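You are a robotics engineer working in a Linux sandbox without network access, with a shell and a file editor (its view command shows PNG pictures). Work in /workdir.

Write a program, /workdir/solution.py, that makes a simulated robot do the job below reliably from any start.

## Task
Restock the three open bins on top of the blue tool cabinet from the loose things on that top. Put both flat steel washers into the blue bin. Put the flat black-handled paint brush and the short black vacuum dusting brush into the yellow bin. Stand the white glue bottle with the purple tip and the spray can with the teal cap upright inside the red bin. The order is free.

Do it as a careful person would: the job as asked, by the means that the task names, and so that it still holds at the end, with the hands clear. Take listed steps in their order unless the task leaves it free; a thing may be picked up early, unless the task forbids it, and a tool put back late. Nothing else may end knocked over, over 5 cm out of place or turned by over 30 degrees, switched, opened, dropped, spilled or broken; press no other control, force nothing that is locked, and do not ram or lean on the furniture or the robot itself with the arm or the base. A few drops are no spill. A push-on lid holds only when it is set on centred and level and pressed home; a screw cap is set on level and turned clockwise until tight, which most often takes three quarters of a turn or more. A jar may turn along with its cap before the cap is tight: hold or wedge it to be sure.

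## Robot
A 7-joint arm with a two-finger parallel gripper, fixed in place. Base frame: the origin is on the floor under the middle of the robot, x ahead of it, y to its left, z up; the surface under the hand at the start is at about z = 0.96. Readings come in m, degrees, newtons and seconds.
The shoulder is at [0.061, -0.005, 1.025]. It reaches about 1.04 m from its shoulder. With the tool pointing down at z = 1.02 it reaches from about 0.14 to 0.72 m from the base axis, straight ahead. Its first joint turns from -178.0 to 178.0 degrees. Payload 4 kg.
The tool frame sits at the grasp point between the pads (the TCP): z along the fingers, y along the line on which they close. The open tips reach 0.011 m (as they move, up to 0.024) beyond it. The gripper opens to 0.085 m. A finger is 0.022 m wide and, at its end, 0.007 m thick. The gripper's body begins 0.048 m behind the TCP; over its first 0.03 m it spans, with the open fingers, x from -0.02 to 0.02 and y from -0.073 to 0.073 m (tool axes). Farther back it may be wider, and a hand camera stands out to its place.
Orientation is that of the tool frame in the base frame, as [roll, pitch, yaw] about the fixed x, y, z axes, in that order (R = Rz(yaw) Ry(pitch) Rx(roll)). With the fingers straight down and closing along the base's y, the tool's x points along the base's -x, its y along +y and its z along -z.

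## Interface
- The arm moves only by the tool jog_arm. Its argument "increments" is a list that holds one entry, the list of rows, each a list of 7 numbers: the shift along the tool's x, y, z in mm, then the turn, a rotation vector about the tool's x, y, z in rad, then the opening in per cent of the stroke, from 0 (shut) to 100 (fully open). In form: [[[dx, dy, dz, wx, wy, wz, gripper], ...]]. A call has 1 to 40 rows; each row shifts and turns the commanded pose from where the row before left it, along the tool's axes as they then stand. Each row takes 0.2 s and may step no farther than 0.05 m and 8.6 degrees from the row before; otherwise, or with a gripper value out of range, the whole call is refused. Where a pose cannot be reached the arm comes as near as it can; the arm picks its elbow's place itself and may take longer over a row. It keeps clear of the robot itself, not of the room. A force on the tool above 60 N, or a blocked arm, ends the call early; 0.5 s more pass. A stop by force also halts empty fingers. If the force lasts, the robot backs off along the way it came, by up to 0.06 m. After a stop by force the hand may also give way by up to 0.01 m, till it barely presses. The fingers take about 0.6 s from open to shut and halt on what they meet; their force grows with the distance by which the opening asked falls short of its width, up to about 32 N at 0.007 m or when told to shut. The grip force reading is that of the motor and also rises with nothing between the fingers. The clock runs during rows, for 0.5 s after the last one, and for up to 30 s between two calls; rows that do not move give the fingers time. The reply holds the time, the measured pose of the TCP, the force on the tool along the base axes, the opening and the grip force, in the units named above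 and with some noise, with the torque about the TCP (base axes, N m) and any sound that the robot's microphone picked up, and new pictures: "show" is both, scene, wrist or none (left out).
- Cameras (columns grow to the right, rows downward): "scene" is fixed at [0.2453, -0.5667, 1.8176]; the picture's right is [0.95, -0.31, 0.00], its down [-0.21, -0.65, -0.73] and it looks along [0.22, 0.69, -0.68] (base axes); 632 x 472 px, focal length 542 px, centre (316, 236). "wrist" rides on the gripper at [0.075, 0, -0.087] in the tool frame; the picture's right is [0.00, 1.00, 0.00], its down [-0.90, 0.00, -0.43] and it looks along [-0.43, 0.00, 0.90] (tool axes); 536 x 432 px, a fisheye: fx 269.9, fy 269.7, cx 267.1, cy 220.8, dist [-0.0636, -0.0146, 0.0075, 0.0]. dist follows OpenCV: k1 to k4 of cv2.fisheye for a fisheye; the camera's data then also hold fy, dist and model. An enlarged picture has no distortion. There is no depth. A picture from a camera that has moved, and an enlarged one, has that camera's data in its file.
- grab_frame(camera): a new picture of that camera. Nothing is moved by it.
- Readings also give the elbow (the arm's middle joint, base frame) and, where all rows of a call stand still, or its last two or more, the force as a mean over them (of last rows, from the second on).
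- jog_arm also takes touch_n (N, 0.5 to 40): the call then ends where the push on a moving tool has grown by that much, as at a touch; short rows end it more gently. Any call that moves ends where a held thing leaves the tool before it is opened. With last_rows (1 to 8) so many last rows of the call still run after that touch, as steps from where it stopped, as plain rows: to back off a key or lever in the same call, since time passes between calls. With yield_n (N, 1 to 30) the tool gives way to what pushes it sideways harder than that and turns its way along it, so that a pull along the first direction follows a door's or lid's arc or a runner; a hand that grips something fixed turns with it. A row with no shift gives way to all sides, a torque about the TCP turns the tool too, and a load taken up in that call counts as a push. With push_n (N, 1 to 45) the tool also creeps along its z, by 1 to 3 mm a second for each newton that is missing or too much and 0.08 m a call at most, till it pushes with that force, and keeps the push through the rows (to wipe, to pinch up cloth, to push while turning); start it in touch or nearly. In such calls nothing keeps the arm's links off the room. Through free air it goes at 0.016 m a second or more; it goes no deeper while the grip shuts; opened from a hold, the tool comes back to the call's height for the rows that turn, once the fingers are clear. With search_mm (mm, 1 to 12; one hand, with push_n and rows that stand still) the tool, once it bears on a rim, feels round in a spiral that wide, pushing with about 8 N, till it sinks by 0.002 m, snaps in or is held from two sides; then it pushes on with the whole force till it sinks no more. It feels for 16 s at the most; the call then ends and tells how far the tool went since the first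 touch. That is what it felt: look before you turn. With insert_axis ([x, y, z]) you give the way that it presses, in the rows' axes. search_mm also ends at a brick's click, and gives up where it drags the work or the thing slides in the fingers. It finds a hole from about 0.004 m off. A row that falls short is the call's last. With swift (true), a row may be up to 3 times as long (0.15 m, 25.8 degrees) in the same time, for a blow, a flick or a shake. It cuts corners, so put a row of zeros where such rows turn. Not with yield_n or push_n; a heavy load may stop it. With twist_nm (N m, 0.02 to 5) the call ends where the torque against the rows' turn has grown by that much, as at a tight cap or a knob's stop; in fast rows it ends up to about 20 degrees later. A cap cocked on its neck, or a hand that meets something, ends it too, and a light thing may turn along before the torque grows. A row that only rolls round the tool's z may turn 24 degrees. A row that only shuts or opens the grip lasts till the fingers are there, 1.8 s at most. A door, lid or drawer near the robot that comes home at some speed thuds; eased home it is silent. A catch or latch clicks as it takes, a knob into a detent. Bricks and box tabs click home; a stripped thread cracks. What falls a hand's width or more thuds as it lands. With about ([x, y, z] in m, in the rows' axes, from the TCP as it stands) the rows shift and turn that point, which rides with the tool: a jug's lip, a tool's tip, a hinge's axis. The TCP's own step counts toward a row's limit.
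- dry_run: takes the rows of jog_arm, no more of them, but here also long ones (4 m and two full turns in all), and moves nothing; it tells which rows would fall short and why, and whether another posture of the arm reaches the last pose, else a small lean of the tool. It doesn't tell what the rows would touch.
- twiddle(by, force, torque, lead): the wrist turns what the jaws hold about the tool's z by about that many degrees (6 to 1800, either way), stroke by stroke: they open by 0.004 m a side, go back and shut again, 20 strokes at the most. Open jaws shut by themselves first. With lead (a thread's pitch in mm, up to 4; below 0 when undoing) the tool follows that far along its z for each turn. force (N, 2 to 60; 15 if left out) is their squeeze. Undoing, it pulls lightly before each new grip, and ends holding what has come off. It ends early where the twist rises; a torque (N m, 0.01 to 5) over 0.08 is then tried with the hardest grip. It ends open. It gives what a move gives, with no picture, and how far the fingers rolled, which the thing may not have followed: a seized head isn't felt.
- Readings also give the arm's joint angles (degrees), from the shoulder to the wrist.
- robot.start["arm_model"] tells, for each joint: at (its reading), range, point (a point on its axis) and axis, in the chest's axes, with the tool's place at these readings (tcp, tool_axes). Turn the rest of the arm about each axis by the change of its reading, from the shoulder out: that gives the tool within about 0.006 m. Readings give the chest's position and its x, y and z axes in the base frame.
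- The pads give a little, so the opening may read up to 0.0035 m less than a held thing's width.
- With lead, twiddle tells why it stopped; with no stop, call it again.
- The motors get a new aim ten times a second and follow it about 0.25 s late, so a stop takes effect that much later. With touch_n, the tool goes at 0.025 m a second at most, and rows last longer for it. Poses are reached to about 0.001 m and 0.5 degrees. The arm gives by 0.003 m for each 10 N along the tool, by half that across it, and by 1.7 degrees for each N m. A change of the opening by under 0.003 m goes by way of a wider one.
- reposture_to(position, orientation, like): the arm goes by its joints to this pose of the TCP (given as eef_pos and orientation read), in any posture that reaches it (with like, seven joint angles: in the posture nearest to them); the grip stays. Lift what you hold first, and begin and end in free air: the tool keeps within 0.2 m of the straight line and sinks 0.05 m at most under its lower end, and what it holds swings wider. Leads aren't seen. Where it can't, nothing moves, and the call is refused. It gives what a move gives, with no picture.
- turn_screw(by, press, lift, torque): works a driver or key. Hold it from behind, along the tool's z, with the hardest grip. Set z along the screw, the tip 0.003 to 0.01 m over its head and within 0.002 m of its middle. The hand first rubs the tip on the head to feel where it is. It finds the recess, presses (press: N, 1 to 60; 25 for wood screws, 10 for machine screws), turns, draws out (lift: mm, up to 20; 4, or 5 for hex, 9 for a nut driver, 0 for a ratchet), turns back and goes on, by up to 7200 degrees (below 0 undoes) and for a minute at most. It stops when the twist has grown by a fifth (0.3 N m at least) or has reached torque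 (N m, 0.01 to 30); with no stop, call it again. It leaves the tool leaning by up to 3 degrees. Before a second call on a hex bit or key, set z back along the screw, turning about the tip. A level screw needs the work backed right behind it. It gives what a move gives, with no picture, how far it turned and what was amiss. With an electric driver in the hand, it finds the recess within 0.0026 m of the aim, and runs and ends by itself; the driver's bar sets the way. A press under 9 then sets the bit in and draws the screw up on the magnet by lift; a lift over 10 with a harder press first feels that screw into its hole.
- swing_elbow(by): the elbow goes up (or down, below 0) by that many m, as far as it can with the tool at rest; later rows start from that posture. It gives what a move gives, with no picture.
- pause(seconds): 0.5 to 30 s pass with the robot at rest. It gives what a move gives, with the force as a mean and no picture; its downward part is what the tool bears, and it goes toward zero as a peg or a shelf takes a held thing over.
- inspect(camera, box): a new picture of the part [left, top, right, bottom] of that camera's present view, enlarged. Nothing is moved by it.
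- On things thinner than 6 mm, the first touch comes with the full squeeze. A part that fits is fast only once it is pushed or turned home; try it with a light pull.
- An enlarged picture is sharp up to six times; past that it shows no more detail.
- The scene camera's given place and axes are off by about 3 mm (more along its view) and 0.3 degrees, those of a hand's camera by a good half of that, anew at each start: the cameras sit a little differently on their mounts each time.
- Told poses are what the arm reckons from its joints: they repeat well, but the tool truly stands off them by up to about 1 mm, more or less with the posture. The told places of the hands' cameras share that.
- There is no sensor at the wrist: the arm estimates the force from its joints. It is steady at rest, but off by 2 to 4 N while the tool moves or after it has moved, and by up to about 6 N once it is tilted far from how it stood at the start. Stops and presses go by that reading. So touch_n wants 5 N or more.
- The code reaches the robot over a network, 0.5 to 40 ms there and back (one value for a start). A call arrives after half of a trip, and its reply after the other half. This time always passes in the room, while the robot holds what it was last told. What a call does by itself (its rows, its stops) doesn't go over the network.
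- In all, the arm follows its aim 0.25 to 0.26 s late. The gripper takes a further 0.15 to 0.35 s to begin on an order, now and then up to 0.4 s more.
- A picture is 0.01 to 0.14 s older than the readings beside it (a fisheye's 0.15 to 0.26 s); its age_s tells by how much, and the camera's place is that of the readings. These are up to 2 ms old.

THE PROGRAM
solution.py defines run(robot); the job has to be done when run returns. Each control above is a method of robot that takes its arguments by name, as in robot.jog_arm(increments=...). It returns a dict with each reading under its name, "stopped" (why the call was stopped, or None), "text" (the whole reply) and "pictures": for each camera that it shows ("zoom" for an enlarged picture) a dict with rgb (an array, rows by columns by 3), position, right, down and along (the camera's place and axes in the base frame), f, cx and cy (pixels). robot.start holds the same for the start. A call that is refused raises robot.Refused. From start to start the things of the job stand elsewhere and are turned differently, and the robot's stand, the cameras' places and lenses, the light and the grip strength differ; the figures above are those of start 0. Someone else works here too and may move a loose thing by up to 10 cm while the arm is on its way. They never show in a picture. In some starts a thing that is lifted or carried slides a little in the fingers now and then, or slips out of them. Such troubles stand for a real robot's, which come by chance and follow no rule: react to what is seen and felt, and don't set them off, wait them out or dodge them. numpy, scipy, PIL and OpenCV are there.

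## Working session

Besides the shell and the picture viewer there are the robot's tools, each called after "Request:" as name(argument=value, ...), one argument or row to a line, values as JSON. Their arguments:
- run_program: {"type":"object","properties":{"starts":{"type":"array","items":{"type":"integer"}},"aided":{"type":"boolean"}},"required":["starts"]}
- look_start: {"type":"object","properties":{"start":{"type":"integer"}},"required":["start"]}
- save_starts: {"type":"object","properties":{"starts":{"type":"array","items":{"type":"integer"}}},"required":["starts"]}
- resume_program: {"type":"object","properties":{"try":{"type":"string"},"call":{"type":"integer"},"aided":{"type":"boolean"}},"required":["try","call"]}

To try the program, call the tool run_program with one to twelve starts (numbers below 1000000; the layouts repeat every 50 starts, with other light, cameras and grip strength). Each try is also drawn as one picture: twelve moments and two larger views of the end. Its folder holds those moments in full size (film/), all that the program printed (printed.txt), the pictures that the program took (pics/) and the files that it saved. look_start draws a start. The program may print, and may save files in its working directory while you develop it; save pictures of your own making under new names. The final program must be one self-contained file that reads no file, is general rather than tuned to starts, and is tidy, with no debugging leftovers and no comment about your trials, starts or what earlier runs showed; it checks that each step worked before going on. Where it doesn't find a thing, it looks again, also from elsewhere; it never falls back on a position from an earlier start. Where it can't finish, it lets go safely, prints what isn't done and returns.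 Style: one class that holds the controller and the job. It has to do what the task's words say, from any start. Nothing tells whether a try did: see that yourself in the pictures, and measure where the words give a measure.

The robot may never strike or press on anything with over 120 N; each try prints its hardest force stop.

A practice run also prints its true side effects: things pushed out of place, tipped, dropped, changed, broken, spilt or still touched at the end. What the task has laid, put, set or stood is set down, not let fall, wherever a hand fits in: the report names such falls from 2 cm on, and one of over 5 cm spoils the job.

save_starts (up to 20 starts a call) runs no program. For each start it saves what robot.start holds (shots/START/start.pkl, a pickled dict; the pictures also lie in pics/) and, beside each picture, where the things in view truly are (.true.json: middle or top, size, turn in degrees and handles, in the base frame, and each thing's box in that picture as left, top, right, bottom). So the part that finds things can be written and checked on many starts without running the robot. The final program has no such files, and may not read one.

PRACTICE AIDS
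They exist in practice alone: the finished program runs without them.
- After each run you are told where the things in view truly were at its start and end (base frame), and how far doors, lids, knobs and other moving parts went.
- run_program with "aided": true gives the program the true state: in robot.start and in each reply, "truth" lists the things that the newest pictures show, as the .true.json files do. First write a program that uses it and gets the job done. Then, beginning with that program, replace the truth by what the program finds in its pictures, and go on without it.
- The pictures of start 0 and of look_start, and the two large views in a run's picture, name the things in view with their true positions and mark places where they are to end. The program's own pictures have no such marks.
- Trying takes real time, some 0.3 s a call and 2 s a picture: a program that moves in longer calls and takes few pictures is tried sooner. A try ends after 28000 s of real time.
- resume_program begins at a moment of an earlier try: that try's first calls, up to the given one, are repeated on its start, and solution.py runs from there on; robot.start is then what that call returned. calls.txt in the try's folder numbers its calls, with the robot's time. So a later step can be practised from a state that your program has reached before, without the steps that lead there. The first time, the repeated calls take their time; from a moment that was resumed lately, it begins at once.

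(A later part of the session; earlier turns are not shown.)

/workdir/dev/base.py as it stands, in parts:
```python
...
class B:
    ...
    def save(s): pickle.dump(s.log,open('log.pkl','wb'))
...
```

View /workdir/runs/074_start2062/film.png

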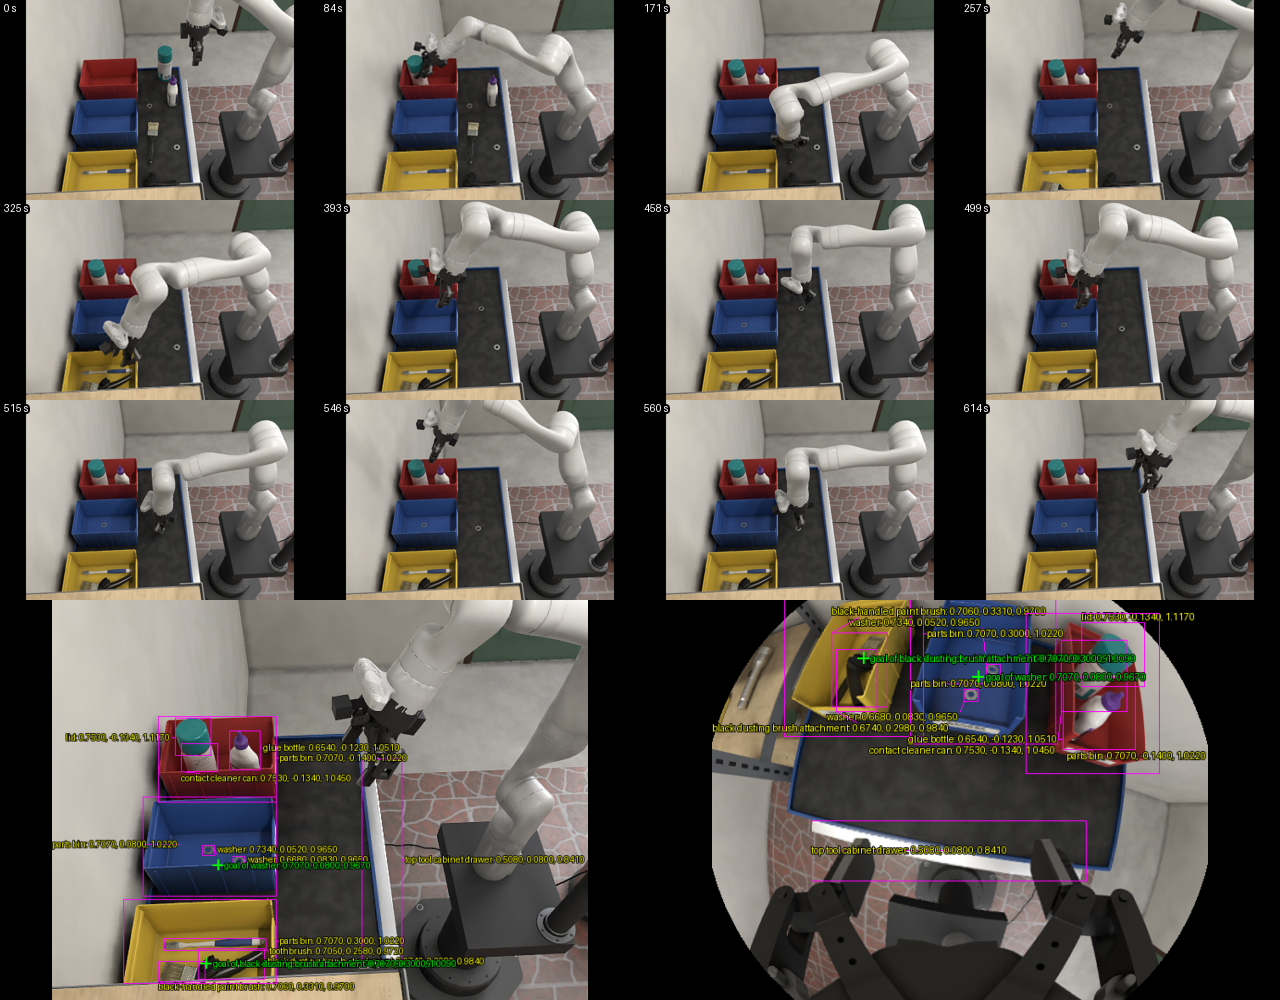

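```bash
cd /workdir && cat > dev/ends.py <<'E'
import sys,glob
from PIL import Image,ImageDraw
ds=sorted(glob.glob(f'runs/{sys.argv[1]}_*'))
W,H=440,330
M=Image.new('RGB',(4*W,3*H))
for i,d in enumerate(ds):
    f=sorted(glob.glob(d+'/film/*.png'))[-1]
    im=Image.open(f).convert('RGB').resize((W,H),Image.LANCZOS)
    ImageDraw.Draw(im).text((4,4),d[-4:],fill=(255,0,0))
    M.paste(im,(i%4*W,i//4*H))
M.save(f'dev/ends{sys.argv[1]}.png')
E
python3 dev/ends.py 074; head -30 runs/074_start2063/calls.txt | cut -c1-260; sed -n 1,400p solution.py
```

```text
1 7.6 s jog_arm
2 7.6 s grab_frame
3 7.7 s grab_frame
4 10.2 s jog_arm
5 10.2 s grab_frame
6 10.2 s inspect
7 12.1 s jog_arm
8 12.1 s grab_frame
9 12.2 s inspect
10 13.9 s jog_arm
11 14.0 s grab_frame
12 14.0 s inspect
13 15.6 s jog_arm
14 15.7 s grab_frame
15 15.7 s inspect
16 17.5 s jog_arm
17 17.6 s grab_frame
18 17.6 s inspect
19 17.7 s grab_frame
20 38.8 s jog_arm
21 38.9 s grab_frame
22 38.9 s grab_frame
23 39.0 s inspect
24 41.6 s jog_arm
25 41.7 s grab_frame
26 41.8 s grab_frame
27 41.8 s inspect
28 44.2 s jog_arm
29 44.3 s grab_frame
30 44.3 s grab_frame
"""Restock the three bins on the tool cabinet from the loose things on its top.

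Lengths are in metres, angles in radians, and poses are 4 x 4 matrices in the base frame.
Most helpers work on whole batches of poses, so that plans and fits can be found by sampling.
"""
from collections import Counter, namedtuple
from contextlib import suppress
from types import SimpleNamespace

import cv2
import numpy as np
from scipy import fft
from scipy.ndimage import map_coordinates
from scipy.spatial.transform import Rotation

TOP = 0.96                    # height of the mat on the cabinet
BIN_FLOOR = 0.004             # height of a bin's floor above the mat
BIN_ROOM = (0.110, 0.068)     # half length and half width of a bin's floor
MAT = (0.223, 0.334)          # half depth and half width of the mat
STROKE = 0.085
AJAR = 0.003                  # the fingers press on a thing this far apart, so as not to nip it
FAR = 0.09                    # nothing farther off than this matters for clearance
HOVER = 0.06                  # the last look at a thing is taken this far before the grip
LIFT = 0.03                   # the hold is checked at this height
LOW = 0.045                   # a load goes higher than this only where it has to
NEAR = 0.025                  # the last stretch of setting down goes straight down
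CARRY = 0.028                 # the step from row to row with a load
WORST = 30                    # a plan that costs more is too tight to be carried out
ATTEMPTS = 6                  # for each thing
CAMERA = np.array([0.075, 0, -0.087])
DOWN = np.diag([1.0, -1.0, -1.0, 1.0])

# A shape is a list of solids: middle x, y, z, half sizes x, y, z, and a radius added in x and y.
# A bin's x runs from its low front to its back. The cabinet has its rim, the wall and the shelf.
# A pit is a bin with walls so thick that a load cannot seem to fit by reaching through one.
SHAPES = {
    "cabinet": [(-0.227, 0, 0, 0.004, 0.342, 0.012, 0), (0.227, 0, 0, 0.004, 0.342, 0.012, 0),
                (0, -0.338, 0, 0.231, 0.004, 0.012, 0), (0, 0.338, 0, 0.231, 0.004, 0.012, 0),
                (0.44, 0, 0.5, 0.2, 1.0, 0.6, 0), (0, 0.565, 0.5, 0.3, 0.2, 0.6, 0)],
    "bin": [(0, -0.073, 0.0625, 0.1175, 0.002, 0.0625, 0),
            (0, 0.073, 0.0625, 0.1175, 0.002, 0.0625, 0),
            (0.112, 0, 0.0625, 0.006, 0.075, 0.0625, 0),
            (-0.114, 0, 0.035, 0.0035, 0.075, 0.035, 0),
            (-0.114, -0.069, 0.0625, 0.0035, 0.006, 0.0625, 0),
            (-0.114, 0.069, 0.0625, 0.0035, 0.006, 0.0625, 0)],
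    "pit": [(0, -0.171, 0, 0.1175, 0.1, 0.125, 0), (0, 0.171, 0, 0.1175, 0.1, 0.125, 0),
            (0.206, 0, 0, 0.1, 0.271, 0.125, 0), (-0.2105, 0, 0, 0.1, 0.271, 0.07, 0)],
    "spray can": [(0, 0, 0.088, 0, 0, 0.088, 0.033)],
    "glue bottle": [(0, 0, 0.054, 0, 0, 0.054, 0.033), (0, 0, 0.115, 0, 0, 0.007, 0.024),
                    (0, 0, 0.136, 0, 0, 0.014, 0.0145), (0, 0, 0.162, 0, 0, 0.013, 0.006)],
    "paint brush": [(-0.035, 0, 0.006, 0.045, 0, 0.006, 0.0095),
                    (0.058, 0, 0.006, 0.038, 0.021, 0.006, 0)],
    "dusting brush": [(0, 0, -0.015, 0, 0, 0.041, 0.0145), (0.0155, 0, 0.039, 0, 0, 0.019, 0.023)],
    "washer": [(0, 0, 0.0013, 0, 0, 0.0013, 0.012)],
}

# For each kind of thing, in the order of work: its bin, how many there are, its width where it is
# gripped and the least that reads as a hold, the openings with which the fingers come, squeeze and
# go, the pitch and roll of the tool that it bears, and how far back from its middle it is gripped.
# The can is taken aslant, to reach its body below the push-on cap. A washer is squeezed lightly,
# or it springs out from between the fingertips.
Handling = namedtuple("Handling", "bin count width least come squeeze go pitch roll span")
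JOB = {
    "spray can": Handling("red", 1, 0.066, 0.05, 0.085, [0], 0.08, (0.85, 1.15), 0, 0),
    "glue bottle": Handling("red", 1, 0.0285, 0.019, 0.06, [0], 0.052, (-0.3, 0.9), 0, 0),
    "paint brush": Handling("yellow", 1, 0.016, 0.007, 0.036, [0], 0.025, (-0.5, 0.7), 0, -0.07),
    "dusting brush": Handling("yellow", 1, 0.029, 0.019, 0.052, [0], 0.038, (-0.5, 0.7), 0.4,
                              -0.04),
    "washer": Handling("blue", 2, 0.024, 0.0224, 0.038, [0.0255, 0.0215], 0.03, (0, 0), 0, 0),
}
TINTS = {"red": (1, -0.5, -0.5), "blue": (-1, 0, 1), "yellow": (0.5, 0.5, -1)}
BINS = tuple(TINTS)
TALL = {"spray can": 0.033, "glue bottle": 0.021}     # height of the axis when it lies
MIDDLE = 0.088                                        # half the height of either

# For the flat things: the height of the outline and of the top, and the least score of a sighting
# on the mat and in a bin.
Flat = namedtuple("Flat", "outline top on_mat in_bin")
FLAT = {"washer": Flat(0.002, 0.0025, 0.7, 0.7), "paint brush": Flat(0.008, 0.011, 0.47, 0.63),
        "dusting brush": Flat(0.018, 0.033, 0.62, 0.67)}

# The choices in setting down, lowest and highest: x and y in the bin, the tool's yaw, its added
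# lean in x and y, the gap left below, and the shift in x and y and the outward lean above the bin.
PLACING = np.array([(-0.09, -0.05, -2.6, -0.6, -0.6, 0, -0.12, -0.08, 0),
                    (0.09, 0.05, 2.6, 0.6, 0.6, 0.016, 0.04, 0.08, 0.5)])

# The choices in standing a fallen thing up: the tool's spin round it and its pitch, how far the
# fingers stay short of a full grip, and the turn and shift of the foot.
RAISING = np.array([(-1.5, -1.4, 0, -3, -0.12, -0.12), (1.5, 1.4, 0.007, 3, 0.12, 0.12)])

# The choices of a way: the shift of the end of its low run and the share of the way that this
# covers, then the shift and the outward lean of a waypoint over that end and of one over the goal.
DETOURS = np.array([(-0.28, -0.15, 0, 0, *(-0.15, -0.15, 0, -0.3) * 2),
                    (0.1, 0.15, 0.02, 1, *(0.1, 0.15, 0.25, 0.6) * 2)])

# Colours as ranges of OpenCV's hue, saturation and value.
COLOURS = {
    "red": [((0, 105, 28), (9, 255, 255)), ((162, 105, 28), (180, 255, 255))],
    "yellow": [((17, 115, 70), (34, 255, 255))],
    "blue": [((101, 80, 35), (122, 255, 255))],
    "teal": [((76, 80, 45), (98, 255, 255))],
    "purple": [((125, 65, 55), (152, 255, 255))],
    "white": [((0, 0, 105), (180, 70, 255))],
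    "label": [((0, 0, 85), (180, 80, 255)), ((76, 60, 45), (98, 255, 255))],
}


def shift(x=0.0, y=0.0, z=0.0):
    step = np.stack(np.broadcast_arrays(x, y, z), -1)
    pose = np.tile(np.eye(4), step.shape[:-1] + (1, 1))
    pose[..., :3, 3] = step
    return pose


def turn(x=0.0, y=0.0, z=0.0):
    vector = np.stack(np.broadcast_arrays(x, y, z), -1)
    pose = np.tile(np.eye(4), vector.shape[:-1] + (1, 1))
    matrix = Rotation.from_rotvec(vector.reshape(-1, 3)).as_matrix()
    pose[..., :3, :3] = matrix.reshape(vector.shape[:-1] + (3, 3))
    return pose


def lean(x, y):
    """The turn that swings what points down toward the level direction (x, y), by its length."""
    return turn(y, -x)


def ground(x, y, heading, height=0.0):
    return shift(x, y, TOP + height) @ turn(z=heading)


def heading_of(pose):
    return np.arctan2(pose[..., 1, 0], pose[..., 0, 0])


def wrap(angle):
    return (angle + np.pi) % (2 * np.pi) - np.pi


def aligned(base, other):
    """A bin's frame, turned end for end if that makes it point more as another frame does."""
    return base if base[:3, 0] @ other[:3, 0] > 0 else base @ turn(z=np.pi)


def tool_pose(reading):
    pose = shift(*reading["eef_pos"])
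    pose[:3, :3] = Rotation.from_euler("xyz", reading["orientation"], degrees=True).as_matrix()
    return pose


def to_pose(vector):
    x, y, z, lean_x, lean_y, yaw = np.moveaxis(vector, -1, 0)
    return shift(x, y, z) @ lean(lean_x, lean_y) @ turn(z=yaw) @ DOWN


def to_vector(pose):
    """A tool pose as its place, its lean in x and y, and its yaw, which is least facing outward."""
    (x, y, z), finger = np.moveaxis(pose[..., :3, 3], -1, 0), np.moveaxis(pose[..., :3, 2], -1, 0)
    leaning = finger[:2] / np.sinc(np.arccos(np.clip(-finger[2], -1, 1)) / np.pi)
    azimuth = np.arctan2(y, x)
    yaw = azimuth + wrap(heading_of(lean(*-leaning) @ pose) - azimuth)
    return np.stack([x, y, z, *leaning, yaw], -1)


def between(start, end, count):
    """Poses on the straight ways from each start to its end."""
    start, end = to_vector(start), to_vector(end)
    end[..., 5] = start[..., 5] + wrap(end[..., 5] - start[..., 5])
    return to_pose(np.linspace(start, end, count, axis=-2))


def stations(ways, count):
    """Evenly spaced poses on ways that are given by their waypoints, and the ways' lengths."""
    legs = np.diff(ways, axis=1)
    lengths = np.linalg.norm(legs * (1, 1, 1, 0.2, 0.2, 0.15), axis=-1)[:, None] + 1e-9
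    total = lengths.sum(-1, keepdims=True)
    gone = np.linspace(0, 1, count + 1)[1:, None] * total
    shares = np.clip((gone - lengths.cumsum(-1)) / lengths + 1, 0, 1)
    return to_pose(ways[:, :1] + shares @ legs), total.ravel()


def with_approaches(ways):
    """Ways of the tool, with the poses by which it comes to their start and leaves their end."""
    ends = ways[:, [0, -1]]
    return np.concatenate([ways, ends @ shift(z=-HOVER / 2), ends @ shift(z=-HOVER)], 1)


def apart(first, second):
    """How far two poses are apart, a turn counted at an arm of 0.12 m."""
    difference = (first - second)[..., :3, :] * (0.085, 0.085, 0.085, 1)
    return np.linalg.norm(difference, axis=(-2, -1))


def apply(pose, points):
    return points @ np.swapaxes(pose[..., :3, :3], -1, -2) + pose[..., None, :3, 3]


def over(value, limit, scale):
    """A penalty that is nil up to the limit and one at a scale beyond it."""
    return (np.maximum(value - limit, 0) / scale) ** 2


def ring(radius, z, count=16):
    angle = np.arange(count) * 2 * np.pi / count
    return np.column_stack([radius * np.cos(angle), radius * np.sin(angle), np.full(count, z)])


def along(corners, step):
    """Evenly spaced points on a line through the corners."""
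    corners = np.array(corners, float)
    way = np.r_[0, np.cumsum(np.linalg.norm(np.diff(corners, axis=0), axis=1))]
    at = np.linspace(0, way[-1], max(2, round(way[-1] / step) + 1))
    return np.column_stack([np.interp(at, way, column) for column in corners.T])


def skin(solids):
    """Points spread over the sides of a shape."""
    points = []
    for x, y, z, half_x, half_y, half_z, radius in solids:
        circle = apply(turn(z=np.pi / 16), ring(1, 0))
        edge = np.sign(circle) * (half_x, half_y, 0) + radius * circle
        edge = along([*edge, edge[0]], 0.012)[:-1] + (x, y, z)
        spiral = np.tile(edge, (int(np.ceil(half_z / 0.03 - 0.25)), 1))
        spiral[:, 2] += np.linspace(-half_z, half_z, len(spiral))
        points += [edge - (0, 0, half_z), spiral, edge + (0, 0, half_z)]
    return np.vstack(points)


def body(kind, base, rest=np.eye(4), solids=None):
    """A thing: its level frame on what it rests on, and how its shape lies in that frame."""
    return SimpleNamespace(kind=kind, base=base, rest=rest, solids=solids or SHAPES[kind])


def tilted(kind, tilt):
    """The rest of a thing that is tipped over the edge of its foot, toward its frame's x."""
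    return shift(-MIDDLE * np.sin(tilt), 0, TALL.get(kind, 0) * np.sin(tilt)) @ turn(y=tilt)


def tilt_of(thing):
    return np.arctan2(thing.rest[0, 2], thing.rest[2, 2])


def is_fallen(thing):
    """Whether a tall thing lies, or leans on something."""
    return thing.kind in TALL and tilt_of(thing) > 0


def aside(first, second):
    """The level distance between two frames."""
    return np.linalg.norm((first - second)[..., :2, 3], axis=-1)


def distance(points, bodies):
    """Signed distance from each point to the nearest of the bodies, up to FAR."""
    flat = np.ascontiguousarray(points.reshape(-1, 3).T, np.float32)
    nearest = np.full(flat.shape[1], FAR, np.float32)
    for thing in bodies:
        solids = np.array(thing.solids, np.float32)
        inverse = np.linalg.inv(thing.base @ thing.rest).astype(np.float32)
        local = inverse[:3, :3] @ flat + inverse[:3, 3:]
        extent = solids[:, 3:6] + solids[:, 6:] + 0.07
        low, high = (solids[:, :3] - extent).min(0), (solids[:, :3] + extent).max(0)
        near = np.flatnonzero(((local > low[:, None]) & (local < high[:, None])).all(0))
        local, best = local[:, near], nearest[near]
        for solid in solids:
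            x, y, z = np.abs(local - solid[:3, None]) - solid[3:6, None]
            best = np.minimum(best, corner_distance(corner_distance(x, y) - solid[6], z))
        nearest[near] = best
    return nearest.reshape(points.shape[:-1])


def corner_distance(a, b):
    return np.sqrt(np.maximum(a, 0) ** 2 + np.maximum(b, 0) ** 2) + np.minimum(np.maximum(a, b), 0)


def tip_reach(width):
    """How far the fingertips stand beyond the TCP: they swing on links as they open."""
    return np.sqrt(0.0572 ** 2 - (width / 2 - 0.0059) ** 2) - 0.033


def tip_corners(width):
    return np.array([(x, side * (width / 2 + y), tip_reach(width))
                     for x in (-0.011, 0.011) for y in (0, 0.007) for side in (-1, 1)])


def hand_balls(width):
    """Fingers, gripper, cameras and wrist as balls (x, y, z, radius) in the tool frame."""
    inner, tip = 500 * width, 1000 * tip_reach(width)
    knuckle = (np.interp(width, (0, 0.03, 0.06, STROKE), (56, 60.5, 62.5, 62)), -63 - 295 * width)
    finger = [(x, inner + 3.5, tip - 4, 4.5) for x in (-7, 0, 7)]
    finger += [(x, inner + 6.5, tip - z, 7) for x in (-4, 4) for z in (12, 23, 34)]
    outer_link = along([(inner + 24, tip - 50), knuckle], 12)
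    inner_link = along([(inner + 7, tip - 45), (13, -78)], 19)
    links = [(x, y, z, 7) for x in (-7.5, 7.5) for y, z in outer_link]
    links += [(x, y, z, 7) for x in (-13, 13) for y, z in inner_link]
    palm = [(0, 12, -63, 16), (0, 27, -83, 17),
            (-47, 10, -91, 9), (-47, 10, -112, 10), (-39, 10, -91, 9)]
    cameras = [(84, 7, -90, 8), (91, 7, -103, 8), (71, 7, -96, 8), (78, 7, -109, 8),
               (64, 34, -152, 14), (64, 12, -152, 14), (44, 34, -152, 14)]
    wrist = [(*point, 8) for point in ring(30, -110, 14)]
    wrist += [(58, 0, -112, 7), (45, 0, -118, 7), (0, 0, -310, 50)]
    wrist += [(0, 0, z, 39) for z in (-138, -160, -190, -220, -250, -280)]
    side = np.array(finger + links + palm + cameras)
    return np.vstack([side, side * (1, -1, 1, 1), wrist]) / 1000


def project(view, points):
    """Columns and rows of points in a view's picture."""
    ray = points - view["position"]
    x, y, z = ray @ view["right"], ray @ view["down"], ray @ view["along"]
    if view.get("model") == "fisheye":
        radius = np.hypot(x, y) + 1e-9
        angle = np.minimum(np.arctan2(radius, z), 1.5)
        scale = angle * np.polyval([*view["dist"][::-1], 1], angle ** 2) / radius
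    else:
        scale = 1 / np.maximum(z, 0.01)
    return (view["cx"] - 0.5 + view["f"] * scale * x,
            view["cy"] - 0.5 + view.get("fy", view["f"]) * scale * y)


def sample(view, image, points, outside=0.0):
    column, row = project(view, points)
    return map_coordinates(image, [row, column], order=1, cval=outside, output=np.float32)


def draw_hull(canvas, view, points):
    pixels = np.column_stack(project(view, points)).round().astype(np.int32)
    cv2.fillConvexPoly(canvas, cv2.convexHull(pixels), 1)


def colour_cast(picture):
    """How the light and the camera tint and dim grey, which most of the room is."""
    pixels = cv2.blur(picture["rgb"], (5, 5)).reshape(-1, 3)
    pixels = pixels[pixels.min(1) > 25]
    brightness = pixels.mean(1, keepdims=True)
    return np.median(pixels / brightness, axis=0) * min(np.percentile(brightness, 90) / 155, 1)


def colour_mask(view, colour):
    return np.any([cv2.inRange(view["hsv"], low, high) for low, high in COLOURS[colour]], axis=0)


def disc(radius):
    return cv2.getStructuringElement(cv2.MORPH_ELLIPSE, (2 * radius + 1,) * 2)


def grow(mask, pixels):
    return cv2.dilate(mask.astype(np.uint8), disc(pixels)) > 0


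def coloured_parts(kind):
    """The convex parts of a bin (named by its colour) or of a tall thing, by their colour.

    The first colour is the one whose outline shows sharply.
    """
    if kind == "spray can":
        cap = [ring(0.033, z, 30) for z in (0.131, 0.15, 0.17)] + [ring(0.029, 0.1755, 30)]
        return {"teal": [np.vstack(cap)],
                "label": [ring(0.031, z, 12) for z in (0.008, 0.05, 0.09)]}
    if kind == "glue bottle":
        collar = [ring(0.0143, z, 20) for z in (0.134, 0.141, 0.149)]
        nozzle = [ring(0.007, 0.153, 8), ring(0.005, 0.164, 8), ring(0.003, 0.175, 8)]
        return {"purple": [np.vstack(collar), np.vstack(nozzle)],
                "white": [ring(0.017, 0.092), ring(0.014, 0.108)]}
    high = np.array([(-0.1165, 0.075, 0.125), (0.1165, 0.075, 0.125), (-0.116, 0.073, 0.069)])
    low = np.array([(-0.113, 0.071, 0.001), (0.113, 0.071, 0.001)])
    mirror = np.array((1, -1, 1))
    side = np.array([high[0], high[1], low[1], low[0]])
    lip = np.array([high[0], high[2], high[2] - (0, 0.01, 0), high[0] - (0, 0.01, 0)])
    walls = [side, side * mirror, lip, lip * mirror, [*low, *low[::-1] * mirror],
             [high[1], high[1] * mirror, low[1] * mirror, low[1]],
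             [high[2], high[2] * mirror, low[0] * mirror, low[0]]]
    return {kind: [np.vstack([along([wall[i - 1], wall[i]], 0.012) for i in range(4)])
                   for wall in walls]}


def contour(eye, parts):
    """Which points of the convex parts lie on their common outline, as seen from the eye."""
    sight = np.vstack(parts).mean(0) - eye
    across = np.linalg.svd(sight[None])[2][1:]
    canvas, drawn = np.zeros((1000, 1000), np.uint8), []
    for part in parts:
        ray = part - eye
        flat = ray @ across.T * (sight @ sight / np.maximum(ray @ sight, 1e-4))[:, None]
        drawn.append(np.int32(np.clip(1500 * flat + 500, 2, 997)))
        cv2.fillConvexPoly(canvas, cv2.convexHull(drawn[-1]), 1)
    column, row = np.vstack(drawn).T
    return grow(canvas == 0, 1)[row, column]


def lying(height, roll=0.0):
    """The rest of a shape whose z runs along the ground frame's x at this height."""
    return shift(z=height) @ turn(x=roll) @ turn(y=np.pi / 2)


def outlines(kind, on_mat):
    """For each way that a flat thing can lie: its rest, and its outline as seen from above.

    An outline is a list of (line, shade). The thing is on the left of each line, and the shade
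    tells how much brighter it is there. In a bin it is not brightness but greyness that counts.
```

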